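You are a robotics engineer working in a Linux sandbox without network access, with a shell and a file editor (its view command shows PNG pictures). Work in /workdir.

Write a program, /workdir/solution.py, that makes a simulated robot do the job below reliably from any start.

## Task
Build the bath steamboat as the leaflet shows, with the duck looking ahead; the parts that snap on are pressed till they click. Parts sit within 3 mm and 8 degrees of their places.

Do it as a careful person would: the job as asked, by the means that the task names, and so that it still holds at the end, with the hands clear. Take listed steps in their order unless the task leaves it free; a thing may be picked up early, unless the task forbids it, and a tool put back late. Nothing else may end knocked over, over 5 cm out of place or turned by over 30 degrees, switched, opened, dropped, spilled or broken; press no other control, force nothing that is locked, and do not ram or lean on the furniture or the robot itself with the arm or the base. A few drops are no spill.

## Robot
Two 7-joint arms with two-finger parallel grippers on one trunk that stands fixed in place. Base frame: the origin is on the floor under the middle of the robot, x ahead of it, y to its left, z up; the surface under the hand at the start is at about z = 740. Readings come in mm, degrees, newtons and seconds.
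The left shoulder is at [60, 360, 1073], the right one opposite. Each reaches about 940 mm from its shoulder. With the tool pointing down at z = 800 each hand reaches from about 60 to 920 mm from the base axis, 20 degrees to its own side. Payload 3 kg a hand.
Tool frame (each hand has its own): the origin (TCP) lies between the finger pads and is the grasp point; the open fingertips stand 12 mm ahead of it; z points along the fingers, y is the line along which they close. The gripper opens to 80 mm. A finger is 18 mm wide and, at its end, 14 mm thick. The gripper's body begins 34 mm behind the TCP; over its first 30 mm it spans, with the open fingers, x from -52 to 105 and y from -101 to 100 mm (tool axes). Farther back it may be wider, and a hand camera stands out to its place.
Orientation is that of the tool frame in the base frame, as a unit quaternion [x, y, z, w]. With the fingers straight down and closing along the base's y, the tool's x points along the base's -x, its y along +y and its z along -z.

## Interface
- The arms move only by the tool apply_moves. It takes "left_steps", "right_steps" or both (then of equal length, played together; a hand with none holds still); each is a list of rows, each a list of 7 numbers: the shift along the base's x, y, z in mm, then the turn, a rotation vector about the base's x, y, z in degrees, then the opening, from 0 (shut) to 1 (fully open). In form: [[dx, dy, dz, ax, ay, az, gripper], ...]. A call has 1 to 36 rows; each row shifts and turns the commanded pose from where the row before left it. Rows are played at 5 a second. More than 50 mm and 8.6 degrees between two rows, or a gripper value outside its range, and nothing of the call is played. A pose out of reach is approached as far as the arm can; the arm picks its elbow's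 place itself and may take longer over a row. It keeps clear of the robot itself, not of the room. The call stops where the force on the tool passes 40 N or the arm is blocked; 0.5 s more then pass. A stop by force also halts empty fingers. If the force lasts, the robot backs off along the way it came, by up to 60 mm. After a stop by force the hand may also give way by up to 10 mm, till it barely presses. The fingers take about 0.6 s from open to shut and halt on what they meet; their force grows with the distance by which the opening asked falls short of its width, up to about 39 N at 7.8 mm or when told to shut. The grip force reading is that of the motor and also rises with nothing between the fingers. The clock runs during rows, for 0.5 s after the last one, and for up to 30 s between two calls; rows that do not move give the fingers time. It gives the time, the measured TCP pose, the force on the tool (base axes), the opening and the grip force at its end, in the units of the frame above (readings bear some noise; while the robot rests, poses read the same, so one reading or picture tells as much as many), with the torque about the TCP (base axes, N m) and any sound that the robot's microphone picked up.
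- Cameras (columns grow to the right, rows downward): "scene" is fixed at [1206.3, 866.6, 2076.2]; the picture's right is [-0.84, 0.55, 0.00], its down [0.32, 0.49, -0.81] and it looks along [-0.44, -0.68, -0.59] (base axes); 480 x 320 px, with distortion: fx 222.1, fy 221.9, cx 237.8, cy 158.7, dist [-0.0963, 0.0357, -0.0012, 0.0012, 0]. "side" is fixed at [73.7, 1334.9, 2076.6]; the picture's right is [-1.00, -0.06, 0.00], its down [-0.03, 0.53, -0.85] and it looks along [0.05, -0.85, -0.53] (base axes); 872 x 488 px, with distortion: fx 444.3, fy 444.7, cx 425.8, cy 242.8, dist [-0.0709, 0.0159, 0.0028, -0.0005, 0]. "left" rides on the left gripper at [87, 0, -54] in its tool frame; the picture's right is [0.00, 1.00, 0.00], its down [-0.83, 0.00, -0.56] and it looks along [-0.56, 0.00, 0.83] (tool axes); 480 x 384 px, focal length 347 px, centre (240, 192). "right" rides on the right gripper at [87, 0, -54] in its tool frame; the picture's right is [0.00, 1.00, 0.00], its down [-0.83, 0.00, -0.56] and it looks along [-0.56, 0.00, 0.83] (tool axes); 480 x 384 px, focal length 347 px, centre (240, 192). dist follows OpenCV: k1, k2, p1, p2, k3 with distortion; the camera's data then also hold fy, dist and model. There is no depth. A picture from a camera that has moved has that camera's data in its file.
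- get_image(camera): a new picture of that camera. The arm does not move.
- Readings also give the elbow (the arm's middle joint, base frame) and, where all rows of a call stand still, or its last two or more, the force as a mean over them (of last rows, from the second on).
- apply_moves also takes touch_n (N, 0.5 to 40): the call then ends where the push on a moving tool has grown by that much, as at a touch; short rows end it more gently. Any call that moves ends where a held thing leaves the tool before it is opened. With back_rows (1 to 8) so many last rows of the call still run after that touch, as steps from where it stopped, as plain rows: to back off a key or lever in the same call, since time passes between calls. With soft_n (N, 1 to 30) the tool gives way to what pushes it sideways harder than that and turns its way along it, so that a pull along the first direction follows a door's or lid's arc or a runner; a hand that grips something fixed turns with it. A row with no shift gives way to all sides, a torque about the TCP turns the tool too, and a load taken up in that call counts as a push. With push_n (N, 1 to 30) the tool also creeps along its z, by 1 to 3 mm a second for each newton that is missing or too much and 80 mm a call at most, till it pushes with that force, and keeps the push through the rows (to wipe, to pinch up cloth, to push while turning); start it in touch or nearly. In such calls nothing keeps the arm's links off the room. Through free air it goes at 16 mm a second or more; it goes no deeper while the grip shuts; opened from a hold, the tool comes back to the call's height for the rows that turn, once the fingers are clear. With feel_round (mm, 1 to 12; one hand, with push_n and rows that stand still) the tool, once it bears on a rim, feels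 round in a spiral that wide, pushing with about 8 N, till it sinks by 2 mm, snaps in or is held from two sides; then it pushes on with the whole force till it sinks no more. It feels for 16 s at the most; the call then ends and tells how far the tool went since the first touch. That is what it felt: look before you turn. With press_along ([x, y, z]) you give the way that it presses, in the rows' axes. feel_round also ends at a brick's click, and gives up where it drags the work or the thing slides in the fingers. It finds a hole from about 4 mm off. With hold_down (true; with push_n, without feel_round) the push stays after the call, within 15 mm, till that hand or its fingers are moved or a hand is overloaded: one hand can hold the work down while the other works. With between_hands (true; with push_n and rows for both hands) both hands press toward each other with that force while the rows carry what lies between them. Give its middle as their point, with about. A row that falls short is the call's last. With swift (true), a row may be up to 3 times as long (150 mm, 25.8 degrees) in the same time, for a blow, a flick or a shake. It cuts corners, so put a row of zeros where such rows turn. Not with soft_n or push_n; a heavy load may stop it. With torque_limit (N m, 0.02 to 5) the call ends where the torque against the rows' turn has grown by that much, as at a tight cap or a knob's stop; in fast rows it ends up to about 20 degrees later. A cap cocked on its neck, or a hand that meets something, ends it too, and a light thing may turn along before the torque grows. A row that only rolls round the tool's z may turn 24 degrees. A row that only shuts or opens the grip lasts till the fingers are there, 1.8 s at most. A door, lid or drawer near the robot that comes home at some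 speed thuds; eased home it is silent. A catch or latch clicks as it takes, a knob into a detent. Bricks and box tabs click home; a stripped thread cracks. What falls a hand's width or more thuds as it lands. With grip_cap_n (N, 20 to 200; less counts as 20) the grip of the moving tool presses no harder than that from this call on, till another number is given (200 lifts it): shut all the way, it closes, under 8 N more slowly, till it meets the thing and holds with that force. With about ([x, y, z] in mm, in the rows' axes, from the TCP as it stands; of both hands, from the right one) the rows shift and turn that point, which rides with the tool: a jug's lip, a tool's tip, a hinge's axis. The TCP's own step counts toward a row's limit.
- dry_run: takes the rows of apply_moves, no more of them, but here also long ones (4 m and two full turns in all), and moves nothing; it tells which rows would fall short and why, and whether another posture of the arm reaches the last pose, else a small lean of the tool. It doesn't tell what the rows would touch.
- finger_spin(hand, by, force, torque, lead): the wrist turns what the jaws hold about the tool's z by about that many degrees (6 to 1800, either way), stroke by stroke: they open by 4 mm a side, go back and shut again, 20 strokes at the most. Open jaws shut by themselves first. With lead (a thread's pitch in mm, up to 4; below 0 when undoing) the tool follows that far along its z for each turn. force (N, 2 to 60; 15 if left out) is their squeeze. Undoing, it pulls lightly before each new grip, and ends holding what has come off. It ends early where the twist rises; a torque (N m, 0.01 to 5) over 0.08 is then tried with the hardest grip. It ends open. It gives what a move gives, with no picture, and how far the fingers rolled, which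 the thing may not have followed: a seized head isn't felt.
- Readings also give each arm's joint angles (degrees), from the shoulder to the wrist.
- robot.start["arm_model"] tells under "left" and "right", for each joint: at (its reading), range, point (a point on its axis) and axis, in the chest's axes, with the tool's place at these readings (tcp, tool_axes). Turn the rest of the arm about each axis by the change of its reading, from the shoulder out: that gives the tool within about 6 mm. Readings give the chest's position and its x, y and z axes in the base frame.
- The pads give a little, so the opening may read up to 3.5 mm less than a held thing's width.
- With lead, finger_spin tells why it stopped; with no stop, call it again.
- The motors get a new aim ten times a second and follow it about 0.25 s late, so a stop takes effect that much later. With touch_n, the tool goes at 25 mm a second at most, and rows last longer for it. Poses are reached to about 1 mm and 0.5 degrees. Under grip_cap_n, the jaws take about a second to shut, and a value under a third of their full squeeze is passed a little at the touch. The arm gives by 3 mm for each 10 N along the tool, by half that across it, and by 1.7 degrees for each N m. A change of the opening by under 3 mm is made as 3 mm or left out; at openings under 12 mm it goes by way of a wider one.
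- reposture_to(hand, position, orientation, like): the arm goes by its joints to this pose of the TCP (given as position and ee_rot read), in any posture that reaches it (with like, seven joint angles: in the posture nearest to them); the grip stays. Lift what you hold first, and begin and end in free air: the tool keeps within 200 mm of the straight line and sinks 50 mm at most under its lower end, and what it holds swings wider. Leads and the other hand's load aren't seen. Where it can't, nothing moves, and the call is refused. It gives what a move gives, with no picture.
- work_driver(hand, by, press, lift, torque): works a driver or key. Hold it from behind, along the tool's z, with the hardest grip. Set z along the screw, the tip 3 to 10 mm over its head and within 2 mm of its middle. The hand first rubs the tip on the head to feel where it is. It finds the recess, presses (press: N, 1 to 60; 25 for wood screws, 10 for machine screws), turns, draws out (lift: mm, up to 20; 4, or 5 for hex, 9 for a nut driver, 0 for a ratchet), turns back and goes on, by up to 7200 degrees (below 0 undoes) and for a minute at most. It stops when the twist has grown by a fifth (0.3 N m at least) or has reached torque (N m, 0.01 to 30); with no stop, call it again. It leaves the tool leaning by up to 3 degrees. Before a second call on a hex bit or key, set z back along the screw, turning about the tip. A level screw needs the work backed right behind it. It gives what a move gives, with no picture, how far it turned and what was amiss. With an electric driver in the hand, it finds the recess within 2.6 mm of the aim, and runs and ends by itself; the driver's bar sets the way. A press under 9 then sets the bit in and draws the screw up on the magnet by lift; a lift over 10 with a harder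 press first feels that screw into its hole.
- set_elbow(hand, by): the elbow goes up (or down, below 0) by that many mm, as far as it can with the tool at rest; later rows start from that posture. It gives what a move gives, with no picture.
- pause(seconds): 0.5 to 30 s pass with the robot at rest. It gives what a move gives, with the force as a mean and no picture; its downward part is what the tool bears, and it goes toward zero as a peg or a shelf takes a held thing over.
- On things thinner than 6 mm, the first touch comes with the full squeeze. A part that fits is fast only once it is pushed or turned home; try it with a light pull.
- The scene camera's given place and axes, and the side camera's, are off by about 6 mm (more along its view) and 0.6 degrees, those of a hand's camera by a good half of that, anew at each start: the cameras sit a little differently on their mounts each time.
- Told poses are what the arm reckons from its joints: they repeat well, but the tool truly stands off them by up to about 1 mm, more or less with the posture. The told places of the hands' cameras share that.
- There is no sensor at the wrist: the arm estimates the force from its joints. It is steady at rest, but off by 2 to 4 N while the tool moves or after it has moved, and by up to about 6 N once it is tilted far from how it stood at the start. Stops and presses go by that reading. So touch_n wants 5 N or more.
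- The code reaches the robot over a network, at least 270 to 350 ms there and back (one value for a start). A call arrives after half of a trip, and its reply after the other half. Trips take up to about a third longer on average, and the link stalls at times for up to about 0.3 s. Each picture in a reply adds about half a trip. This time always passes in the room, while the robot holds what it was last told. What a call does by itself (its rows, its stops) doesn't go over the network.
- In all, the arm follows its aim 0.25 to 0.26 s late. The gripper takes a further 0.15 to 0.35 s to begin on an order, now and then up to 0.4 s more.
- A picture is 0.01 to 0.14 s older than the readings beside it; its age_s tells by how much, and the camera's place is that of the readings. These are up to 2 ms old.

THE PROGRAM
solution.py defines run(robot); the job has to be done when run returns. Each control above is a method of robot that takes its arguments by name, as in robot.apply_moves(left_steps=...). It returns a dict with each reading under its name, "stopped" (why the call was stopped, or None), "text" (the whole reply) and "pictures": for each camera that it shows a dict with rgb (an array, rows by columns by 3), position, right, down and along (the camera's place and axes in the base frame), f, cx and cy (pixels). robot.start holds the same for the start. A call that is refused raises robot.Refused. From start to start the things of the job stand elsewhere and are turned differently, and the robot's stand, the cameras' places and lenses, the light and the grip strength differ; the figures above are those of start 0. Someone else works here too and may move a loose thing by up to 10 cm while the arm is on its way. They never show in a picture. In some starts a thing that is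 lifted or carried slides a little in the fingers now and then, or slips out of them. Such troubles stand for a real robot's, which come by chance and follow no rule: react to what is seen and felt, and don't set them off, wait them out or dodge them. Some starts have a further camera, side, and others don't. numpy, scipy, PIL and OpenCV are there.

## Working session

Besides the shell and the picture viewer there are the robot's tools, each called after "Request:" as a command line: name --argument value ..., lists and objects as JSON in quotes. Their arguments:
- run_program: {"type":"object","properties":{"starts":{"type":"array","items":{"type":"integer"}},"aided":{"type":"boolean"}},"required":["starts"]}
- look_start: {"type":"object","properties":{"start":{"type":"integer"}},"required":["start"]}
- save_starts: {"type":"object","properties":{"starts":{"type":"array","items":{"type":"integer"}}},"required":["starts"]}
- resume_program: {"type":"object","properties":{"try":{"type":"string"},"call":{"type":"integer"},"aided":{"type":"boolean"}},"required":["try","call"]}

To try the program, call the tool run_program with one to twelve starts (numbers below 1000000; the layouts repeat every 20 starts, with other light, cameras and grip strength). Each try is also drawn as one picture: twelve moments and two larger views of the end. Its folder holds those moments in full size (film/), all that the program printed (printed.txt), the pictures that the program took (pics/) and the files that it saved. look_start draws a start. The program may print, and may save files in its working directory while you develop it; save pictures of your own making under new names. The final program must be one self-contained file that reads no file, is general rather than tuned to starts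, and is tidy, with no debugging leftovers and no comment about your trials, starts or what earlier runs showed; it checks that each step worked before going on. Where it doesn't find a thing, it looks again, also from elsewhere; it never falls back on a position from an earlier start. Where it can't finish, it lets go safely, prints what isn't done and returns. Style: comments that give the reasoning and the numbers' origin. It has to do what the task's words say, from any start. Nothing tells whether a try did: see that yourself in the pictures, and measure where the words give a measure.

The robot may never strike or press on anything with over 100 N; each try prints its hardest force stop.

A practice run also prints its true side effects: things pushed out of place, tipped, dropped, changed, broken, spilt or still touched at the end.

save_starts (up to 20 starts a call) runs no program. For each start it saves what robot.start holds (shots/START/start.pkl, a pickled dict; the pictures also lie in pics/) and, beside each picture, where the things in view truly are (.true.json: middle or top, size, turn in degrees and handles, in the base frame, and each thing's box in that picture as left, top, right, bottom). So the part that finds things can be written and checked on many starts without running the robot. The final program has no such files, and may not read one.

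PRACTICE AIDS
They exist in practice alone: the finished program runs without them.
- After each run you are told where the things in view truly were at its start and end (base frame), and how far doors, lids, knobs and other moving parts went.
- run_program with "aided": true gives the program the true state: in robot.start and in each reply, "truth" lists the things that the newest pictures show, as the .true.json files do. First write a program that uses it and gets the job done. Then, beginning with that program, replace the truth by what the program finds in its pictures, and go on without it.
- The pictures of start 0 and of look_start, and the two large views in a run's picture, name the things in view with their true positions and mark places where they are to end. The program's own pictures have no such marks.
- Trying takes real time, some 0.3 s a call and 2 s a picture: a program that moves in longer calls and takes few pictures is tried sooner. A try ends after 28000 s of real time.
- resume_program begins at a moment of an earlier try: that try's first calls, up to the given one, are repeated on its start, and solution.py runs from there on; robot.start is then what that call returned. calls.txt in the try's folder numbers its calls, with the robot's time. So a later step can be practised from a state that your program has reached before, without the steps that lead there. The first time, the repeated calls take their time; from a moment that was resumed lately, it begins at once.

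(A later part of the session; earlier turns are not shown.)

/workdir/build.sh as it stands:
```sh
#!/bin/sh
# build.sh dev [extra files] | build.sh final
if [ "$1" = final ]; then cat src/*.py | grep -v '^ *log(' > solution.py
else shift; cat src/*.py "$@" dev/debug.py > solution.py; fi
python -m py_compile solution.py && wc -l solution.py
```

```bash
cd /workdir && cat src/e_plan.py
```

```text
# ======================================================================================
# Planning: which arm takes a part how, and where it puts it. Choices are ranked by costs
# that stand for risk: 0 is comfortable, 3 is about as risky as one more regrasp.
# ======================================================================================

REGRASP = 3.0
BACK = 62.0                   # from this far back along the tool's z, the camera has the grasp point in mid-picture
HAND_GAP = 5.0                # between an open finger and a part that is handed over

# Where on the pad (x, z) the part is met. Near the floor only the pad's lowest corner gets down to it.
ON_PAD = np.array([(0, z) for z in (-4, 0, 3, 5.5, 7.5, 9, 10)] + [
    (side * x, z) for side in BOTH for x, z in ((3, 2), (3, 5.5), (3, 8), (5, 5.5), (5, 7.5), (5, 9), (6.5, 7), (6.5, 9.5))])

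# A grip: the tool's pose in the part's frame and the width between the pads, the same two before the
# fingers close, a cost, and the number of the aim, which grips share if they differ only in the place on the pad.
GRIP = [('pose', 'd', (4, 4)), ('width', 'd'), ('start', 'd', (4, 4)), ('span', 'd'), ('cost', 'd'), ('aim', 'i')]
# kind 'home' or 'table': the goal is the part's pose. Kind 'hand': the goal is the other hand's grip.
Leg = collections.namedtuple('Leg', 'cost arm grip kind goal', defaults=[None] * 4)
Stroke = collections.namedtuple('Stroke', 'cost opening start end drags')


def as_grips(*grips):
    """An array that holds copies of these grips."""
    return np.rec.array([tuple(grip) for grip in grips], dtype=GRIP)


def excess(value, unit_of_cost):
    return (np.maximum(value, 0) / unit_of_cost) ** 2


def closing_lines(hold, up):
    """The lines along which the fingers can close on a hold, as (line, twist).

    One line is made level for the way the part lies now, since near the floor a slant would keep one finger
    too high. Where there is no room for it, the hand may come twisted and turn the part as it closes."""
    if hold.across is None:
        lines = [turn(Z, angle)[:3, 0] for angle in range(0, 180, 15)]
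        level = unit(np.cross(up, Z)) if abs(up[2]) < 0.9 else None
    else:
        lines = [hold.across]
        level = unit(hold.across - up * (up @ hold.across)) if abs(up @ hold.across) < 0.4 else None
    twists = [] if level is None else [0, -6, 6, -13, 13] + [-25, 25, -40, 40] * (hold.width < 20)
    return [(side * across, twist) for side in BOTH for across, twist in
            [*zip(lines, itertools.repeat(0)), *zip(itertools.repeat(level), twists)]]


def grips_for(part, up):
    """All grips on a part that lies with this side up (in its own frame)."""
    pitches = np.array([turn(Y, pitch) for pitch in np.arange(0, 360, 7.5)])
    margin = np.minimum(9 - abs(ON_PAD[:, 0]), 12 - ON_PAD[:, 1])
    grips, count = [], itertools.count()
    for hold in HOLDS[part]:
        backs = np.array([shift(-x, 0, -z - hold.lead) for x, z in ON_PAD])
        for across, twist in closing_lines(hold, up):
            side = unit(np.cross(across, X if abs(across[2]) > 0.5 else -Z))
            twisted = shift(*hold.point) @ turn(up, twist) @ inv(shift(*hold.point))
            skew = np.radians(abs(twist) + (0 if hold.across is None else angle_between(abs(across), hold.across)))
            widest = hold.width / np.cos(skew) + 21 * np.tan(skew) + 1.6
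            for aim in pose(hold.point, np.c_[side, across, np.cross(side, across)]) @ pitches:
                if twist and aim[:3, 2] @ up > -0.6:
                    continue
                x, y, z = (apply(inv(twisted @ aim), part.skin(2.5)) - backs[:, None, :3, 3]).transpose(2, 0, 1)
                spans = 2 * (abs(y) * ((abs(y) < widest / 2 + 35) & (z < 13) & (abs(x) < 10.5))).max(1)
                at_palm = ((z < -43) | (z < -31) & (abs(x) < 23)).any(1)
                cost, number = hold.cost + bool(twist) + excess(np.degrees(skew), 22) + excess(8 - margin, 4), next(count)
                grips += [(aim @ backs[k], hold.width, twisted @ aim @ backs[k], max(spans[k] - 0.8, hold.width), cost[k], number)
                          for k in np.flatnonzero((spans < widest) & ~at_palm)]
    return np.rec.array(grips, dtype=GRIP)


class Room:
    """What stands on the table, as maps of heights with ever wider margins round the things."""
    MARGINS = (1.5, 3, 6, 12)
    GAPS = {2: 1.2, 4: 0.3, 7: 0}                   # between an open finger and the part, with their costs

    def __init__(self, table, things):
        self.table, heights = table, table.heights.copy()
        for shape, T in things:
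            raise_heights(heights, shape, T)
        self.heights, standing = heights, np.where(heights > table.ground, heights, 0)
        self.free = COARSE.distance_to(COARSE.taken_from(cv2.dilate(standing, FINE.disc(2))) > 0)
        self.maps = np.array([np.maximum(table.ground + 0.3, cv2.dilate(standing, FINE.disc(margin)) + min(margin, 3) * 0.7)
                              for margin in self.MARGINS], 'f')
        self.wide = cv2.dilate(COARSE.taken_from(self.maps[-1]), COARSE.disc(40))

    def headroom(self, tools, cloud, maps, openings=None):
        """For each map and each of the tool's poses: how far the cloud's lowest point is above the map."""
        result = np.zeros((len(maps), len(tools)))
        for first in range(0, len(tools), 500):
            some = slice(first, first + 500)
            points = np.repeat(cloud[None].astype('f'), len(tools[some]), axis=0)
            if openings is not None:
                points[..., 1] += np.where(cloud[:, 1] < 0, -0.5, 0.5) * openings[some, None]
            points = points @ tools[some, :3, :3].transpose(0, 2, 1).astype('f') + tools[some, None, :3, 3].astype('f')
            at = np.ravel_multi_index(FINE.index(points), FINE.size)
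            result[:, some] = [(points[..., 2] - heights.take(at)).min(1) for heights in maps]
        return result

    def clearance(self, tools, load=np.zeros((0, 3))):
        """How far the hand and its load are above all that stands within 50 mm of them."""
        points = np.vstack([HAND_CLOUD, load]) @ tools[:, :3, :3].transpose(0, 2, 1) + tools[:, None, :3, 3]
        return (points[..., 2] - np.maximum(self.wide[COARSE.index(points)], TABLE)).min(1)

    def finger_costs(self, tools, widths):
        """The cost of having the fingers round a part at these poses, and the best opening to come and go with."""
        costs, worst = [], np.zeros(len(tools))
        for gap_, cost in self.GAPS.items():
            ok = np.isfinite(worst) & (widths + 2 * gap_ <= WIDEST)
            tight = self.headroom(tools[ok], FINGER_CLOUD, self.maps, widths[ok] + 2 * gap_) < 0
            worst[~ok] = np.inf
            worst[ok] = np.maximum(worst[ok], np.select(tight, [np.inf, 2, 0.5, 0.1]))
            costs.append(worst + cost)
        return np.min(costs, axis=0), widths + 2 * np.array(list(self.GAPS))[np.argmin(costs, axis=0)]

    def palm_costs(self, tools):
        """The cost of having the rest of the hand at these poses and on the way there."""
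        tight = [self.headroom(tools @ shift(z=-back), PALM.skin(10), self.maps[2:]) < 3 for back in (0, BACK / 2)]
        return np.select(np.any(tight, axis=0), [np.inf, 0.7])

    def arm_costs(self, arm, tools):
        """The cost of reaching these poses: the arm is soft when nearly straight (elbow at 27 degrees)."""
        costs = np.full(len(tools), np.inf)
        near_enough = np.linalg.norm(tools[:, :3, 3] - 200 * tools[:, :3, 2] - arm.chain.shoulder, axis=1) < 830
        if near_enough.any():
            joints, miss = arm.chain.solve(tools[near_enough])
            wrist = arm.chain.forward(joints)[2][:, 4]
            spare = np.array([arm.chain.room(joints), joints[:, 3] - 27, wrist[:, 2] - self.wide[COARSE.index(wrist)]])
            cost = excess(np.subtract([[25], [45], [110]], spare), np.array([[10], [20], [20]])).sum(0)
            possible = (miss < 1) & (spare > [[6], [9], [75]]).all(0)
            costs[near_enough] = np.where(possible, cost + excess(25 - joints[:, 5], 20), np.inf)
        return costs

    def costs(self, arms, places, grips):
        """The cost of holding a part, for each arm, each place of the part and each grip."""
        costs = np.full((len(arms), len(places), len(grips)), np.inf)
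        # The fingers close along a fairly level line and point more or less down.
        upward = np.einsum('pi,gij->jpg', places[:, 2, :3], grips.pose[:, :3, :3])
        place, grip = np.nonzero((abs(upward[1]) < 0.35) & (upward[2] < -0.08))
        tools = places[place] @ grips.pose[grip]
        _, some, same = np.unique(np.c_[place, grips.aim[grip]], axis=0, return_index=True, return_inverse=True)
        reach = np.array([self.arm_costs(arm, tools[some])[same.ravel()] for arm in arms])
        cost = np.where(np.isfinite(reach).any(0), excess(angle_between(tools[:, :3, 2], -Z), 45), np.inf)
        ok = np.isfinite(cost)
        cost[ok] += self.finger_costs(tools[ok], grips.width[grip[ok]])[0]
        ok = np.isfinite(cost)
        cost[ok] += self.palm_costs(tools[ok])
        costs[:, place, grip] = reach + cost
        return costs

    def spots(self, shoulder, count=4):
        """Places on the table or a tray with much room round them, within easy reach."""
        places = COARSE.points(0)
        places[..., 2] = COARSE.taken_from(self.table.ground)
        score = (excess(100 - self.free, 25) + excess(100 - self.table.inland, 20)
                 + excess(np.linalg.norm((places - shoulder)[..., :2], axis=2) - 600, 70))
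        score[(self.free < 30) | (self.table.inland < 45)] = np.inf
        found = []
        while len(found) < count and np.isfinite(score.min()):
            found.append(places.reshape(-1, 3)[score.argmin()])
            score[np.linalg.norm(places - found[-1], axis=2) < 80] = np.inf
        return found


FINGER_CLOUD = np.vstack([(Shape(finger_solids(0)[:3]).skin(4) + 0.01 * Y) * [1, side, 1] for side in BOTH])
HAND_CLOUD = np.vstack([PALM.skin(20), fingers(WIDEST).corners, fingers(0).corners])


def thinned(costs, grips, most, each=3):
    """The numbers of the cheapest grips, no more than `each` for one aim."""
    taken, order = collections.Counter(), []
    for k in np.argsort(costs)[:np.isfinite(costs).sum()]:
        taken[grips.aim[k]] += 1
        if taken[grips.aim[k]] <= each:
            order.append(k)
    return np.array(order[:most], int)


def laid(part, rest, spot, yaw):
    """The pose of a part that is 1 mm short of lying on this spot."""
    T = turn(Z, yaw) @ rest @ shift(*-part.middle)
    return shift(*spot) @ shift(z=1 - apply(T, part.corners)[:, 2].min()) @ T


@functools.lru_cache(None)
def swept_fingers(width):
    """The room that the fingers need to open from a grip and draw back."""
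    inner = np.array([[1, 0, 1]])
    return Shape([(colour, np.vstack([points, points * inner + np.sign(points * Y) * width / 2]))
                  for colour, points in finger_solids(width + 2 * HAND_GAP)], spacing=100)


def clash_costs(givers, takers):
    """For each pair of grips on one part: the cost of having both hands there at once."""
    costs = np.full((len(takers), len(givers)), np.inf)
    palm = PALM.skin(14)[PALM.skin(14)[:, 2] > -140]
    for k, giver in enumerate(givers):
        for j, place in enumerate(inv(giver.pose) @ takers.pose):
            if place[2, 2] < 0.2:                     # the hands come from well apart
                own, tips = swept_fingers(giver.width), apply(place, swept_fingers(takers.width[j]).skin(4))
                fine = own.depths(tips).min()
                if fine > 2:
                    body = apply(place, palm)
                    rough = min(PALM.depths(np.vstack([tips, body])).min(), own.depths(body).min())
                    costs[j, k] = excess(6 - fine, 3) + excess(20 - rough, 9) if rough > 7 else np.inf
    return costs


class Planner:
    """Finds the legs by which a part gets to one of the goals, which have the given costs."""

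    def __init__(self, room, arms, part, T, goals, goal_costs=0.0):
        self.room, self.arms, self.part, self.start = room, arms, part, T
        self.goals, self.goal_costs = np.array(goals), np.reshape(goal_costs, (-1, 1))
        self.grips = grips_for(part, T[2, :3])
        self.plain = self.grips[(self.grips.pose == self.grips.start).all((1, 2))]
        # A part is put down as it lies now or on another side, but only the boxy ones stay put on any side.
        rests = part.rests[part is MAST:part.usual] if part.usual > 1 else part.rests
        self.rests = [pose(axes=T[:3, :3]) if T[2, :3] @ part.twin_near(rest, T)[2, :3] > 0.8 else rest for rest in rests]

    def first_leg(self, failed=()):
        """The best way to go on from where the part lies. `failed` lists legs that did not work."""
        coming = self.grips.copy()
        coming.pose, coming.width = coming.start, coming.span
        costs = self.room.costs(self.arms, self.start[None], coming)[:, 0] + self.grips.cost
        for leg in failed:
            alike = (self.grips.start[:, :3, :3] * leg.grip.start[:3, :3]).sum((1, 2)) > 2.9
            costs[self.arms.index(leg.arm), alike] += REGRASP / 2
        self.taking = costs.min()
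        # Besides the grips that are best to take, those are tried that also leave the fingers room at the goal.
        ranks = costs.min(0)
        ok = np.isfinite(ranks)
        ranks[ok] += self.room.finger_costs(self.goals[0] @ self.grips.pose[ok], self.grips.width[ok])[0]
        some = np.union1d(thinned(costs.min(0), self.grips, 250), thinned(ranks, self.grips, 100, each=1))
        return self.best(self.grips[some], costs[:, some])

    def held_leg(self, arm, planned):
        """The best way to go on for an arm that holds the part. The margins allow for a grip a little off its plan."""
        distance, angle = gap(arm.grip.pose, planned.pose)
        grips = as_grips(arm.grip, planned) if distance < 1.6 and angle < 3 else as_grips(arm.grip)
        return self.best(grips, np.array([[0 if a is arm else np.inf] * len(grips) for a in self.arms]))

    def aside(self, arm):
        """A pose in which the arm can be rid of its part: lying properly if it can, else as it hangs under the hand."""
        spots = self.room.spots(arm.chain.shoulder)
        for rests, drops in ((self.rests, [0, 3]), ([DOWN @ inv(arm.grip.pose)], [0, 4, 10, 20, 40])):
            for drop in drops:
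                places = np.array([laid(self.part, rest, spot + drop * Z, yaw)
                                   for rest in rests for spot in spots for yaw in range(0, 360, 30)]).reshape(-1, 4, 4)
                costs = self.room.costs([arm], places, as_grips(arm.grip)).ravel()
                if np.isfinite(costs).any():
                    return places[costs.argmin()]
        raise Trouble(f'there is no room to lay the {self.part.name} down')

    def best(self, grips, so_far):
        ways = [(0, 'home', self.homing), (REGRASP, 'hand', self.handing)]
        ways += [(REGRASP * (1.3 if k < self.part.usual else 3), 'table', functools.partial(self.laying, rest))
                 for k, rest in enumerate(self.rests)]
        leg = Leg(np.inf)
        for toll, kind, way in ways:
            # What is left to do after a regrasp costs about 1 at the least.
            some = so_far.min(0) + toll + bool(toll) * (REGRASP if kind == 'table' and leg.kind == 'hand' else 1) < leg.cost
            if some.any():
                goals, costs = way(grips[some])
                costs = costs + so_far[:, None, some] + toll
                if costs.min(initial=np.inf) < leg.cost:
                    arm, goal, grip = np.unravel_index(costs.argmin(), costs.shape)
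                    leg = Leg(costs.min(), self.arms[arm], grips[some][grip], kind, goals[goal])
        return leg

    # Each of the three ways gives its goals, and the costs to the end for each arm, goal and grip.

    def homing(self, grips):
        # A leaning hand swerves when it presses, since the arm is softer along the tool than across it.
        lean = angle_between(np.einsum('pij,gj->pgi', self.goals[:, :3, :3], grips.pose[:, :3, 2]), -Z)
        presses = self.part in STEPS and STEPS[self.part].snaps
        costs = self.room.costs(self.arms, shift(z=0 if presses else 1.2) @ self.goals, grips)        # it may drop the last bit
        return self.goals, costs + self.goal_costs + excess(lean, 12 if presses else 25)

    def takers(self):
        """Good grips for the last leg, and their costs for each arm."""
        grips = self.plain[angle_between(self.plain.pose[:, :3, 2] @ self.goals[0, :3, :3].T, -Z) < 10]
        costs = self.homing(grips)[1].min(1) + grips.cost if len(self.goals) < ROUND else np.tile(grips.cost, (2, 1))
        some = thinned(costs.min(0) + angle_between(grips.pose[:, :3, 2], -Z) / 20, grips, 100, each=2)
        return grips[some], costs[:, some]

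    def handing(self, grips):
        takers, costs = self.takers
        return takers, clash_costs(grips, takers) + costs[::-1, :, None]

    def places(self, rest):
        """Poses in which the part can be put down with this side up, and the costs from there on."""
        shoulder = min((arm.chain.shoulder for arm in self.arms), key=lambda at: np.linalg.norm(at - self.start[:3, 3]))
        # The spot where it lies is left out, so that a plan that does not come true is not made over and over.
        spots = [spot for spot in self.room.spots(shoulder) if np.linalg.norm((spot - self.start[:3, 3])[:2]) > 40]
        places = np.array([laid(self.part, rest, spot, yaw) for spot in spots for yaw in range(0, 360, 30)]).reshape(-1, 4, 4)
        lying = shift(z=-1) @ places
        sample_ = self.room.costs(self.arms, lying[:12:4], self.plain).min((0, 1), initial=np.inf)
        grips = self.plain[thinned(sample_ + self.plain.cost, self.plain, 80)]
        onward = self.homing(grips)[1].min(1)
        if onward.min(initial=np.inf) > REGRASP:
            onward = np.minimum(onward, REGRASP + self.handing(grips)[1].min(1, initial=np.inf))
        costs = self.room.costs(self.arms, lying, grips) + (onward + grips.cost)[:, None]
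        return places, costs.min((0, 2), initial=np.inf)

    def laying(self, rest, grips):
        places, onward = self.places(rest)
        return places, self.room.costs(self.arms, places, grips) + onward[:, None]

    def meeting(self, giver, giving, taking):
        """Where and how to hold the part out to the other hand: both hands lean apart like a V,
        low over a clear piece of table, so that a part that slips has not far to fall."""
        taker = self.arms[self.arms[0] is giver]
        up, apart = unit(-giving[:3, 2] - taking[:3, 2]), unit(taking[:3, 2] - giving[:3, 2])
        apart *= np.sign(giver.chain.shoulder[1])
        level = inv(pose((giving[:3, 3] + taking[:3, 3]) / 2, np.c_[np.cross(apart, up), apart, up]))
        turns = np.array([turn(Z, yaw) @ turn(Y, lean) @ turn(X, bias) @ level
                          for yaw in (-40, -20, 0, 20, 40) for lean in (0, -25) for bias in (-15, 0, 15)])
        spots = np.array(list(itertools.product(range(600, 800, 60), range(-240, 241, 60), TABLE + np.array([80, 120, 170]))))
        at = COARSE.index(spots)
        safety = excess(120 - self.room.table.inland[at], 25) + excess(50 - self.room.free[at], 50) + (spots[:, 2] - TABLE) / 80
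        poses = np.array([shift(*spot) @ turns for spot in spots]).reshape(-1, 4, 4)
        costs = np.repeat(safety, len(turns))
        for arm, grip in ((giver, giving), (taker, taking)):
            for back in (0, BACK + 40):
                ok = np.isfinite(costs)
                tools = poses[ok] @ grip @ shift(z=-back)
                costs[ok] += self.room.arm_costs(arm, tools) / 2
                low = self.room.headroom(tools, HAND_CLOUD, self.room.maps[3:])[0]
                costs[ok] += np.where(low > 15, excess(35 - low, 25), np.inf)
        if np.isinf(costs.min()):
            raise Trouble('there is no room to hand the part over')
        return poses[costs.argmin()]


def free_runs(tools, openings, ways, points, grow):
    """How far each tool goes along its way till a fingertip, grown by so much, meets each of the points."""
    local = np.float32((points - tools[:, None, :3, 3]) @ tools[:, :3, :3])
    rates = np.float32(ways[:, None] @ tools[:, :3, :3] + 1e-9)
    runs = np.full(local.shape[:2], np.inf)
    for side in BOTH:
        crossings = (local - np.float32(openings[:, None, None] / 2 * side * Y)) / rates
        faces = np.array([[-8.8 - grow, -grow * side, -50], [8.8 + grow, (14.5 + grow) * side, 12 + grow]], 'f')
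        crossings = crossings - faces[:, None, None] / rates
        enter, leave = crossings.min(0).max(2), crossings.max(0).min(2)
        runs = np.where(enter < leave, np.minimum(runs, enter), runs)
    return runs


class Strokes:
    """Strokes of the fingertips that take a part to where it has more room and is in easier reach.

    They push it from behind or, since that needs less reach, drag it along by pressing on its top."""
    dice = np.random.default_rng(0)

    def __init__(self, room, arms, part, T):
        self.room, self.skin = room, apply(T, part.skin(max(3, part.radius / 8)))
        self.middle = self.skin.mean(0)
        self.arm = min(arms, key=lambda arm: np.linalg.norm(self.middle - arm.chain.shoulder))
        self.tops = np.zeros(FINE.size, 'f')
        raise_heights(self.tops, part, T)
        self.ridges = self.skin[self.skin[:, 2] > cv2.dilate(self.tops, FINE.disc(3))[FINE.index(self.skin)] - 0.7]
        # The hand's turns, with odds by how easily the arm gets to the part's near end in them.
        near_end = self.skin[np.linalg.norm(self.skin - self.arm.chain.shoulder, axis=1).argmin()] + 8 * Z
        self.turns = np.array([shift(*near_end) @ turn(Z, yaw) @ turn(Y, pitch) @ turn(X, roll) @ DOWN
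                               for yaw in range(0, 360, 10) for pitch in range(-48, 49, 8) for roll in (-10, 0, 10)])
        self.odds = 1 / (1 + room.arm_costs(self.arm, self.turns))

    def best(self):
        """The best of many strokes that are drawn at random, or None."""
        found = []
        for _ in range(24 * self.odds.any()):
            if len(found) < 200:
                found += self.drawn(1000, drags=False) + self.drawn(250, drags=True)
        log('strokes', len(found), sum(stroke.drags for stroke in found))
        return min(found, key=lambda stroke: stroke.cost, default=None)

    def drawn(self, count, drags):
        """Those of so many random strokes that can be made and are of use."""
        room, skin, dice = self.room, self.skin, self.dice
        tools, openings = dice.choice(self.turns, count, p=self.odds / self.odds.sum()), dice.choice([4, 4, 40, WIDEST], count)
        ways, far = unit(dice.normal(size=(count, 3)) * (X + Y)), dice.uniform(15, 45 if drags else 90, count)
        # The middle of one fingertip's lowest edge is put on the part.
        touch = dice.choice(self.ridges, count) if drags else dice.choice(skin, count) + dice.normal(size=(count, 3)) * (5, 5, 0)
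        tips = np.c_[-8.8 * np.sign(tools[:, 2, 0].round(3)), dice.choice(BOTH, count) * (openings / 2 + 7), np.full(count, 12)]
        tools[:, :3, 3] = touch - np.einsum('kij,kj->ki', tools[:, :3, :3], tips)

        def moved(by):
            result = tools.copy()
            result[:, :3, 3] += np.clip(by, -200, 200)[:, None] * ways
            return result

        def headroom(*runs):
            return np.min([room.headroom(moved(run), FINGER_CLOUD, room.maps[1:2], openings)[0] for run in runs], axis=0)
        if drags:
            first = np.zeros(count)
            good = (headroom(*np.linspace(0, far, 4)) > 1) & (room.headroom(tools, FINGER_CLOUD, [self.tops], openings)[0] > -1)
        else:
            # A push begins just behind the part, and keeps as low as it can all the way.
            tools[:, 2, 3] -= headroom(0 * far) + 5
            tools = moved(free_runs(tools, openings, ways, skin, 2 if np.ptp(skin[:, 2]) < 25 else 12).min(1) - 2)
            tools[:, 2, 3] -= headroom(*np.linspace(0, far + 25, 9)) - 0.7
            runs = free_runs(tools, openings, ways, skin, -1.5)
            first, sideways = runs.min(1), np.cross(Z, ways)
            good = (first > 2) & (first < 20)
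            # A push on both sides of the part's middle acts in line with it.
            aside = np.ma.array(sideways @ (skin - self.middle).T, mask=~(runs < first[:, None] + 1.5))
            touch = skin[runs.argmin(1)]
            touch += sideways * (np.ma.clip(np.zeros(count), aside.min(1), aside.max(1)).filled(0) - (sideways * (touch - self.middle)).sum(1))[:, None]
        gains = np.zeros(count)
        gains[good] = np.min([self.gains(touch[good] + off * np.cross(Z, ways[good]), ways[good] * far[good, None], drags)
                              for off in (-2.5, 2.5)], axis=0)
        good = gains > 0.2
        ends = tools[good], moved(first + far)[good]
        costs = ((excess(angle_between(tools[:, :3, 2], -Z), 70) + first / 20 + far / 100 - gains * (0.4 if drags else 1))[good]
                 + np.max([room.palm_costs(end) + room.arm_costs(self.arm, end) / 4 for end in ends], axis=0))
        return [Stroke(*stroke, drags) for stroke in zip(costs, openings[good], *ends) if np.isfinite(stroke[0])]

    def gains(self, touches, shifts, drags):
        """What is gained if these points of the part are taken along by so much.

        The part slides and turns as if its friction acted 18 mm from its middle (points are complex numbers
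        here). It slips off a pushing finger once it has turned by 45 degrees."""
        skin, lever, step = (np.atleast_2d(points) @ [1, 1j, 0] for points in (self.skin - self.middle, touches - self.middle, shifts / 12))
        middle, angle, blocked = np.full(len(step), self.middle @ [1, 1j, 0]), np.zeros(len(step)), []
        for k in range(13):
            points = middle[:, None] + np.exp(1j * angle)[:, None] * skin
            points = np.dstack([points.real, points.imag])
            blocked.append((self.room.heights[FINE.index(points)] > self.skin[:, 2] + 2.5).mean(1))
            if k == 0:
                before = self.trouble(points)
            arm, step = lever * np.exp(1j * angle), step * (drags | (abs(angle) < np.pi / 4))
            turned = (step * arm.conj()).imag / (18 ** 2 + abs(arm) ** 2)
            middle, angle = middle + step - 1j * turned * arm, angle + turned
        return np.where(np.max(blocked, axis=0) > blocked[0] + 0.04, 0, before - self.trouble(points))

    def trouble(self, points):
        at, reach = COARSE.index(points), np.linalg.norm(points.mean(1) - self.arm.chain.shoulder[:2], axis=1)
        return (excess(25 - self.room.free[at], 8).mean(1) + excess(100 - self.room.table.inland[at].min(1), 35)
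                + excess(reach - 740, 50))


def berths(room, arms, places):
    """Places for the hull with their costs, the best first; and the cost of the place where it is.

    Each seat should be in easy reach of the arm that is nearer to its part. The boat grows 170 mm
    tall, so it should keep a hand's half width from the parts that go on late."""
    hull = places[HULL]
    poses = np.array([hull] + [shift(x, y, TABLE) @ turn(Z, yaw) for yaw in range(0, 360, 15)
                               for x in range(540, 800, 20) for y in range(-240, 241, 20)])
    outline = COARSE.index(HULL.skin(15) @ poses[:, :3, :3].transpose(0, 2, 1) + poses[:, None, :3, 3])
    free, inland = room.free[outline].min(1), room.table.inland[outline].min(1)
    costs = excess(35 - free, 12) + excess(70 - inland, 20)
    for part in filter(places.__contains__, STEPS):
        lies = apply(places[part], part.middle)
        shoulder = min((arm.chain.shoulder for arm in arms), key=lambda at: np.linalg.norm(at - lies))
        seats = (poses @ part.seat)[:, :2, 3]
        costs += excess(np.linalg.norm(seats - shoulder[:2], axis=1) - 660, 120)
        along, beside = np.einsum('pi,pij->jp', lies[:2] - poses[:, :2, 3], poses[:, :2, :2])
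        costs += excess(110 - np.hypot(np.maximum(abs(along) - 110, 0), np.maximum(abs(beside) - 40, 0)), 40)
    stay, costs = costs[0], np.where((free > 12) & (inland > 30), costs, np.inf)
    best = np.argsort(costs)[:40]
    return poses[best], costs[best], stay
```

```bash
cd /workdir && ./build.sh dev && cat dev/debug.py && cat dev/sum.py
```

```text
2324 solution.py


# ---- development only ----
import pickle, time, traceback
np.set_printoptions(precision=1, suppress=True, linewidth=250)
_D = dict(n=0, truth=[], time=0, crops=[], t0=time.time(), pic=-1, rec=[])
_NAMES = {'hull':'boat hull','ballast':'ballast bar','motor':'clockwork motor','wheel':'paddle wheel','mast':'flag mast','ring':'life ring','winder':'wing winder','deck':'boat deck','cabin':'boat cabin','stack':'smokestack','wheelhouse':'wheelhouse','roof':'wheelhouse roof','duck':'duck captain','boat':'boat hull'}
class _Spy:
    def __init__(s, r): s.r = r; s.start = r.start; s.Refused = r.Refused
    def __getattr__(s, name):
        def call(**kw):
            reply = getattr(s.r, name)(**kw); _D['n'] += 1; _D['time'] = reply.get('time', _D['time'])
            if name == 'get_image': _D['truth'] = reply.get('truth') or []
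            if 'left_position' in reply: _D.setdefault('joints', []).append((_D['n'], name, *[np.array(reply[f'{a}_{k}']) for a in ('left', 'right') for k in ('joint angles', 'position', 'ee_rot')]))
            if reply.get('heard'): _say('   heard', reply['heard'])
            st = reply.get('stopped')
            if st and 'as much as was asked' not in st: _say('   STOP', st[:150])
            return reply
        return call
def _say(*a):
    with open('log.txt', 'a') as f: print(f"{_D['n']:3d} {_D['time']:4.0f}s", *a, file=f)
def _crop(v, shape, T, others, out=200):
    e = Edges(v, shape, T, 3, [*v.screens, *others])
    c = v.project(apply(T, shape.corners)); lo, hi = np.maximum(c.min(0), 0), np.minimum(c.max(0), v.size); m = (lo + hi) / 2; r = max((hi - lo).max() / 2, 5) + 14
    k = out / (2 * r); A = np.array([[k, 0, -(m[0] - r) * k], [0, k, -(m[1] - r) * k]])
    im = (255 * (cv2.warpAffine(v.rgb, A, (out, out), flags=cv2.INTER_CUBIC) / 255.) ** .8).astype(np.uint8)
    if len(e.pixel):
        for p, q in zip(e.pixel, e.misses(T, .8)[1]): cv2.circle(im, tuple(np.int32((p - (m - r)) * k * 8)), 6, (0, 255, 0) if q > .3 else (255, 0, 255), -1, cv2.LINE_AA, 3)
    return cv2.imencode('.jpg', im, [1, 90])[1]
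def _vs_truth(part, T):
    c = apply(T, (HULL if part.name == 'boat' else part).middle); ts = [t for t in _D['truth'] if t['name'] == _NAMES[part.name]]
    if not ts: return ''
    t = min(ts, key=lambda t: np.linalg.norm(c - t['centre']))
    return f"| err {c - t['centre']} yaw {(heading(T[:3, 0]) - t['yaw'] + 90) % 180 - 90:.0f} tilt {angle_between(T[:3, 2], Z):.0f}/{t['tilt']}"
_ALL = [HULL, *STEPS]
def _dump(job):
    d = dict(job.table.__dict__); d['trays'] = [T for _, T in job.table.trays]
    if _D.get('table') is not job.table: pickle.dump({k: v.astype('f2') if k == 'inland' else v.astype('f') if getattr(v, 'dtype', 0) == float else v for k, v in d.items() if k not in ('heights', 'ground')}, open('table.pkl', 'wb')); _D['table'] = job.table
    _D.setdefault('states', {})[_D['n']] = dict(trays=d['trays'], places={_ALL.index(p): T for p, T in job.places.items()}, built=[_ALL.index(p) for p in job.built], arms=[{k: getattr(a, k) for k in ('mount', 'level', 'wood', 'offsets')} for a in job.arms])
    pickle.dump(_D['states'], open('states.pkl', 'wb'))
def _restore(job, folder, n):
    t = job.table = Table.__new__(Table); t.__dict__ = pickle.load(open(folder + '/table.pkl', 'rb')); t.trays = list(zip(TRAYS.values(), t.trays)); t.inland = t.inland.astype('f')
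    if 'bare' not in t.__dict__: t.bare = np.minimum(t.ground, TABLE); t.rise = np.where(t.heights - t.ground > 20, t.heights - t.ground, 0)
    t._map_trays()
    S = pickle.load(open(folder + '/states.pkl', 'rb')); n = max(k for k in S if k <= n); s = S[n]
    if 'trays' in s: t.trays = list(zip(TRAYS.values(), s['trays'])); t._map_trays()
    job.places = {_ALL[k]: T for k, T in s['places'].items()}; job.built = [_ALL[k] for k in s['built']]; job.sights = {p: [] for p in job.places}; job.set_boat(job.places[HULL])
    for a, d in zip(job.arms, s['arms']): a.__dict__.update(d)
    return n
def log(kind, *a, view=None, others=()):
    if kind == 'state': return _dump(a[0]), _say('state', len(a[0].built))
    if view is not None:
        part, T, T0, edges, matched = a
        d = difference(T, T0); d[:3] = apply(T, part.middle) - apply(T0, part.middle)
        if kind == 'held': d = np.r_[d[:3] @ view.tool[:3, :3], d[3:] @ view.tool[:3, :3]]
        _say(kind, part.name, view.arm.side[0], d, 'e', np.round(edges * 100).astype(int), f'm{matched * 100:.0f}', _vs_truth(part, T))
        _D['crops'].append((_D['n'], kind, part.name, _crop(view, part, T, others)))
        _D['rec'].append(dict(n=_D['n'], kind=kind, name=part.name, T=T, T0=T0, camera=view.camera, tool=view.tool, opening=view.opening, side=view.arm.side, wood=view.arm.wood, truth=_D['truth'], others=[(getattr(s, 'name', None), P) for s, P in others]))
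    elif kind == 'plan':
        part, leg, T = a
        if leg.arm is None: return _say('plan', part.name, 'NONE', T[:3, 3], T[2, :3])
        t = T @ leg.grip.start
        _say('plan', part.name, leg.arm.side[0], leg.kind, f'c{leg.cost:.1f} w{leg.grip.width:.0f} tilt{angle_between(t[:3, 2], -Z):.0f} tw{gap(leg.grip.start, leg.grip.pose)[1]:.0f}', 'at', T[:3, 3].round(), f"real {time.time() - _D['t0']:.0f}s")
    else:
        _say(kind, *[x.name if isinstance(x, Part) else (x or '')[:40] if x is None or isinstance(x, str) else x for x in a])
_run = run
def run(robot):
    try: _run(_Spy(robot))
    except Exception: _say(traceback.format_exc()); print(traceback.format_exc()[-500:])
    finally: pickle.dump(_D.get('joints'), open('joints.pkl', 'wb')); pickle.dump((_D['crops'], _D['rec']), open('crops.pkl', 'wb')); _say('END real', time.time() - _D['t0'], 'cpu', time.process_time(), 'MB', __import__('resource').getrusage(0).ru_maxrss // 1024)
import sys,re,glob
# compact summary of logs: python dev/sum.py 013 [start]
for d in sorted(glob.glob(f'runs/{sys.argv[1]}_start{sys.argv[2] if len(sys.argv)>2 else "*"}'),key=lambda d:int(d.split('start')[1])):
    out=[]; last=None
    for l in open(d+'/log.txt'):
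        w=l.split()
        if len(w)<3 or not w[0].isdigit():
            if 'Error' in l or 'Trouble:' in l: out.append(l.strip()[:110])
            continue
        n,k=w[0],w[2]; t=re.sub(r'\s+',' ',' '.join(w[2:])).replace('[ ','[')
        if k=='plan':
            if w[3]!=last: out.append(f'\n  {w[3][:7]}@{n}'); last=w[3]; prev=None
            if w[4]=='NONE': out.append('NONE'); continue
            key=(w[4],w[5],w[7])
            if key!=prev and (w[5]!='home' or float(w[6][1:])>3): out.append(f'{w[4]}-{w[5]}{w[6][1:]}{w[7]}'+(w[9] if w[9] not in('tw0','tw1','tw2') else ''))
            prev=key
        elif k=='peck': peck=w[4]
        elif k=='press':
            if w[-2]!='True' or w[-1] not in('0','-1') or (w[-1]=='0' and w[3] in('deck','duck','winder','cabin','stack','wheelhouse','roof')): out.append(f'peck@{n}:{peck}>{w[4]}')
        elif k=='approach':
            if 'stopped' in t: out.append(f'touch@{n}')
        elif k=='heard':
            if w[3]!='snap': out.append(f'{t}@{n}')
        elif k in('tray','state','follow','held','boat','host','hand','close','put','seated','Traceback'): pass
        elif k=='END': out.append(f'END {w[1]} real {float(w[4]):.0f} cpu {float(w[6]):.0f} {w[-1]}MB')
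        else: out.append(f'<{n} {t[:90]}>')
    s=' '.join(out); s=re.sub(r'\n  \w+@\d+ (?=\n)','',s); s=re.sub(r'\n  \w+@\d+ (?=\n)','',s)
    print(d.split('_')[1]+':',s.replace('\n  ','| '))
```

Request:
run_program --starts '[7,0,1,12]' --aided true

```text
start 7: the program ran to its end; ended at 1510 s after 641 calls; force stops 0; side effects: none; picture: runs/024_start7/film.png
truly, at the start (base frame, mm): boat hull middle [704.0, 136.0, 760.0], turned 29.0 degrees; ballast bar middle [551.0, 402.0, 748.0], turned 20.0 degrees; clockwork motor middle [708.0, 380.0, 767.0], turned -93.0 degrees; paddle wheel middle [782.0, 466.0, 770.0], turned -93.0 degrees; flag mast middle [918.0, -186.0, 745.0], turned 27.0 degrees; life ring middle [609.0, -124.0, 749.0], turned -161.0 degrees; wing winder middle [750.0, 286.0, 750.0], turned 1.0 degrees; boat deck middle [636.0, 400.0, 759.0], turned -93.0 degrees; boat cabin middle [783.0, 356.0, 764.0], turned -178.0 degrees; smokestack middle [786.0, -182.0, 753.0], turned 42.0 degrees; smokestack middle [829.0, -201.0, 753.0], turned 167.0 degrees; wheelhouse middle [702.0, -127.0, 758.0], turned -52.0 degrees; wheelhouse roof middle [596.0, -199.0, 756.0], turned -176.0 degrees; duck captain middle [709.0, -274.0, 756.0], turned 96.0 degrees; boat tray middle [715.0, -185.0, 749.0], turned -90.0 degrees; boat fittings tray middle [714.0, 400.0, 746.0], turned -93.0 degrees
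truly, at the end (base frame, mm): boat hull middle [626.0, 100.0, 760.0], turned -91.0 degrees; ballast bar middle [626.0, 71.0, 754.0], turned -91.0 degrees; clockwork motor middle [627.0, 144.0, 769.0], turned 89.0 degrees; paddle wheel middle [626.0, 207.0, 770.0], turned 89.0 degrees; flag mast middle [626.0, 69.0, 877.0], turned -92.0 degrees; life ring middle [625.0, 14.0, 784.0], turned 89.0 degrees; wing winder middle [627.0, 144.0, 796.0], turned -90.0 degrees; boat deck middle [625.0, 48.0, 785.0], turned -91.0 degrees; boat cabin middle [625.0, 76.0, 800.0], turned -91.0 degrees; smokestack middle [614.0, 97.0, 831.0], turned -23.0 degrees; smokestack middle [638.0, 97.0, 831.0], turned -144.0 degrees; wheelhouse middle [625.0, 58.0, 823.0], turned 89.0 degrees; wheelhouse roof middle [625.0, 58.0, 843.0], turned 87.0 degrees; duck captain middle [624.0, 11.0, 811.0], turned -90.0 degrees; boat fittings tray middle [714.0, 400.0, 746.0], turned -93.0 degrees
Mishap: the hull has slipped out of the fingers.
Mishap: the duck has slipped out of the fingers.
Mishap: the stack has slipped out of the fingers.
Mishap: the fingers have closed to 12 mm, not on the mast.
The boat is built.

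start 0: the program ran to its end; ended at 1342 s after 608 calls; force stops 0; side effects: none; picture: runs/024_start0/film.png
truly, at the start (base frame, mm): boat hull middle [740.0, -13.0, 760.0], turned 79.0 degrees; ballast bar middle [710.0, 370.0, 752.0], turned -90.0 degrees; clockwork motor middle [710.0, 285.0, 767.0], turned -90.0 degrees; paddle wheel middle [780.0, 374.0, 770.0], turned -90.0 degrees; flag mast middle [854.0, -368.0, 750.0], turned 14.0 degrees; life ring middle [740.0, -267.0, 749.0], turned 9.0 degrees; wing winder middle [598.0, 97.0, 746.0], turned -55.0 degrees; boat deck middle [637.0, 302.0, 759.0], turned -90.0 degrees; boat cabin middle [790.0, 227.0, 764.0], turned -76.0 degrees; smokestack middle [846.0, -130.0, 749.0], turned -148.0 degrees; smokestack middle [838.0, -204.0, 753.0], turned -6.0 degrees; wheelhouse middle [554.0, -249.0, 754.0], turned 16.0 degrees; wheelhouse roof middle [752.0, -348.0, 756.0], turned 127.0 degrees; duck captain middle [679.0, -297.0, 756.0], turned -46.0 degrees; boat tray middle [715.0, -285.0, 749.0], turned -90.0 degrees; boat fittings tray middle [715.0, 305.0, 746.0], turned -90.0 degrees
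truly, at the end (base frame, mm): boat hull middle [665.0, -21.0, 760.0], turned -136.0 degrees; ballast bar middle [644.0, -41.0, 754.0], turned 44.0 degrees; clockwork motor middle [696.0, 10.0, 769.0], turned -136.0 degrees; paddle wheel middle [741.0, 52.0, 770.0], turned -136.0 degrees; flag mast middle [643.0, -42.0, 877.0], turned -136.0 degrees; life ring middle [603.0, -82.0, 784.0], turned 44.0 degrees; wing winder middle [696.0, 10.0, 796.0], turned 44.0 degrees; boat deck middle [627.0, -57.0, 785.0], turned -136.0 degrees; boat cabin middle [647.0, -38.0, 800.0], turned -136.0 degrees; smokestack middle [671.0, -32.0, 831.0], turned -54.0 degrees; smokestack middle [654.0, -15.0, 831.0], turned -9.0 degrees; wheelhouse middle [634.0, -50.0, 823.0], turned -136.0 degrees; wheelhouse roof middle [634.0, -50.0, 843.0], turned -136.0 degrees; duck captain middle [601.0, -83.0, 811.0], turned -138.0 degrees
The boat is built.

start 1: the program ran to its end; ended at 1658 s after 769 calls; force stops 0; side effects: none; picture: runs/024_start1/film.png
truly, at the start (base frame, mm): boat hull middle [689.0, -70.0, 760.0], turned -4.0 degrees; ballast bar middle [706.0, 377.0, 752.0], turned -92.0 degrees; clockwork motor middle [754.0, 265.0, 767.0], turned -35.0 degrees; paddle wheel middle [776.0, 380.0, 770.0], turned -92.0 degrees; flag mast middle [855.0, -391.0, 751.0], turned 12.0 degrees; life ring middle [606.0, -254.0, 749.0], turned -139.0 degrees; wing winder middle [606.0, 157.0, 746.0], turned 81.0 degrees; boat deck middle [626.0, 331.0, 759.0], turned -103.0 degrees; boat cabin middle [877.0, 312.0, 760.0], turned 94.0 degrees; smokestack middle [830.0, -210.0, 753.0], turned 103.0 degrees; smokestack middle [865.0, -288.0, 749.0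], turned 90.0 degrees; wheelhouse middle [747.0, -254.0, 758.0], turned 65.0 degrees; wheelhouse roof middle [759.0, -365.0, 756.0], turned 169.0 degrees; duck captain middle [728.0, -440.0, 752.0], turned -173.0 degrees; boat tray middle [715.0, -285.0, 749.0], turned -90.0 degrees; boat fittings tray middle [709.0, 312.0, 746.0], turned -92.0 degrees
truly, at the end (base frame, mm): boat hull middle [667.0, 24.0, 760.0], turned -134.0 degrees; ballast bar middle [647.0, 4.0, 754.0], turned 46.0 degrees; clockwork motor middle [697.0, 56.0, 769.0], turned 46.0 degrees; paddle wheel middle [741.0, 101.0, 770.0], turned 46.0 degrees; flag mast middle [645.0, 2.0, 877.0], turned -132.0 degrees; life ring middle [607.0, -39.0, 784.0], turned 47.0 degrees; wing winder middle [697.0, 56.0, 796.0], turned -132.0 degrees; boat deck middle [631.0, -14.0, 785.0], turned -134.0 degrees; boat cabin middle [650.0, 7.0, 800.0], turned -134.0 degrees; smokestack middle [656.0, 30.0, 831.0], turned 122.0 degrees; smokestack middle [673.0, 14.0, 831.0], turned 174.0 degrees; wheelhouse middle [638.0, -6.0, 823.0], turned 47.0 degrees; wheelhouse roof middle [638.0, -6.0, 843.0], turned -132.0 degrees; duck captain middle [605.0, -41.0, 811.0], turned -132.0 degrees
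Mishap: the mast does not sit right.
Mishap: the mast does not go in.
The boat is built.

start 12: the program ran to its end; ended at 1287 s after 570 calls; force stops 0; side effects: none; picture: runs/024_start12/film.png
truly, at the start (base frame, mm): boat hull middle [734.0, 28.0, 760.0], turned 32.0 degrees; ballast bar middle [714.0, 420.0, 752.0], turned -90.0 degrees; clockwork motor middle [714.0, 335.0, 767.0], turned -90.0 degrees; paddle wheel middle [784.0, 424.0, 770.0], turned -90.0 degrees; flag mast middle [912.0, -309.0, 745.0], turned 177.0 degrees; life ring middle [642.0, -198.0, 749.0], turned -136.0 degrees; wing winder middle [714.0, 270.0, 758.0], turned -90.0 degrees; boat deck middle [641.0, 352.0, 759.0], turned -90.0 degrees; boat cabin middle [792.0, 268.0, 764.0], turned -106.0 degrees; smokestack middle [818.0, -150.0, 753.0], turned 1.0 degrees; smokestack middle [815.0, -224.0, 753.0], turned 167.0 degrees; wheelhouse middle [703.0, -167.0, 758.0], turned -91.0 degrees; wheelhouse roof middle [668.0, -271.0, 756.0], turned 43.0 degrees; duck captain middle [640.0, -384.0, 753.0], turned -141.0 degrees; boat tray middle [702.0, -237.0, 749.0], turned -91.0 degrees; boat fittings tray middle [719.0, 355.0, 746.0], turned -90.0 degrees
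truly, at the end (base frame, mm): boat hull middle [625.0, 58.0, 760.0], turned -90.0 degrees; ballast bar middle [625.0, 29.0, 754.0], turned 90.0 degrees; clockwork motor middle [625.0, 102.0, 769.0], turned 90.0 degrees; paddle wheel middle [623.0, 165.0, 770.0], turned 90.0 degrees; flag mast middle [624.0, 26.0, 877.0], turned -91.0 degrees; life ring middle [624.0, -29.0, 784.0], turned 180.0 degrees; wing winder middle [625.0, 102.0, 796.0], turned -91.0 degrees; boat deck middle [625.0, 6.0, 785.0], turned -90.0 degrees; boat cabin middle [625.0, 34.0, 800.0], turned -90.0 degrees; smokestack middle [637.0, 55.0, 831.0], turned -142.0 degrees; smokestack middle [613.0, 55.0, 831.0], turned -23.0 degrees; wheelhouse middle [625.0, 16.0, 823.0], turned -90.0 degrees; wheelhouse roof middle [625.0, 16.0, 843.0], turned 90.0 degrees; duck captain middle [625.0, -31.0, 811.0], turned -90.0 degrees; boat fittings tray middle [719.0, 355.0, 746.0], turned -90.0 degrees
The boat is built.
```

```bash
cd /workdir && python dev/sum.py 024
```

```text
start0: | motor@50 <53 found motor [762.6 317. 744.1] [-0. -0. 1.] 1> | ballast@78 l-table5.8w50 | duck@204 r-hand5.9w36 | winder@254 l-hand5.0w14 | stack@332 r-table9.9w18tw13 r-hand3.3w17 r-table9.5w44 r-hand3.4w17 | wheelho@467 peck@494:7.1>5.1 | mast@540 r-table13.5w70tw6 r-hand3.3w13 END 1341s real 1746 cpu 222 520MB
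start1: | ballast@74 l-table5.8w50 | ring@168 <171 found ring [664.5 -312.1 744.3] [-0. 0. 1.] 1> | duck@193 r-hand6.1w36 | winder@249 r-hand8.6w14tw13 peck@299:8.2>5.3 | cabin@302 l-table7.1w70 | stack@353 r-table9.4w44 r-hand3.4w17 r-table9.5w44 r-hand3.4w17 | mast@544 r-table12.9w70tw6 r-hand3.4w13 <613 TROUBLE the mast does not sit right> peck@641:8.7>8.7 peck@653:8.8>8.7 peck@665:8.5>8.4 peck@677:8.5>8.3 peck@688:8.6>8.4 peck@697:8.6>8.3 <698 TROUBLE the mast does not go in> <702 SLID [-10.5 0.2 1.9 -0.2 -11.3 -0. ]> <712 found mast [704. 322. 753.2] [0.2 1. -0.1] 1> l-hand3.4w13 END 1658s real 2165 cpu 281 513MB
start7: | hull@27 <41 STOP stopped in row 6 (left hand): the held thing left the tool; the commanded pose is now> <41 TROUBLE the hull has slipped out of the fingers> <44 found hull [698.2 122.9 740. ] [0. -0. 1.] 1> | duck@188 r-hand6.7w36 <203 STOP stopped in row 16 (right hand): the held thing left the tool; the commanded pose is n> <203 TROUBLE the duck has slipped out of the fingers> <211 found duck [669.5 -214.7 759.6] [-0.2 -1. -0.1] 1> | winder@256 l-hand5.0w14 | stack@335 r-table9.4w44 r-hand3.4w17 <387 STOP stopped in row 7 (left hand): the held thing left the tool; the commanded pose is now> <387 TROUBLE the stack has slipped out of the fingers> <393 found stack [655.2 -206.5 753.2] [-0. 1. 0.] 1> r-hand3.5w17 r-hand3.4w17 | mast@550 NONE <552 strokes 82 82> <552 stroke mast [-0.4 80. 909.5 -219.7 767.5 -26.4 0.6 0. 40. 1. ]> <560 found mast [909.7 -149.7 748.9] [0.1 1. -0.1] 1> NONE <562 strokes 104 104> <562 stroke mast [-0.3 80. 887.7 -132.7 774.1 -24.3 -22.4 0. 41. 1. ]> <574 found mast [889.1 -171.1 748.1] [0.1 1. -0.1] 1> r-table15.9w70tw6 <585 TROUBLE the fingers have closed to 12 mm, not on> <594 found mast [873.3 -204.8 749. ] [0.1 1. -0.1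] 1> r-hand6.0w6 END 1510s real 1852 cpu 239 496MB
start12: | ballast@73 l-table5.8w50 | duck@199 NONE <201 strokes 295 155> <201 stroke duck [-1. 4. 622.9 -344.1 767.5 22.8 -42.7 0. 8. 0. ]> <213 found duck [666.2 -413.7 756.3] [0.1 1. -0.2] 1> r-hand6.1w36 | stack@319 r-table10.2w44 r-hand3.4w17 r-table9.1w44 r-hand3.4w17 | mast@519 r-hand11.5w6tw40 <533 SLID [1. -0.1 1.8 0.2 1.5 0.3]> END 1287s real 1668 cpu 214 517MB
```

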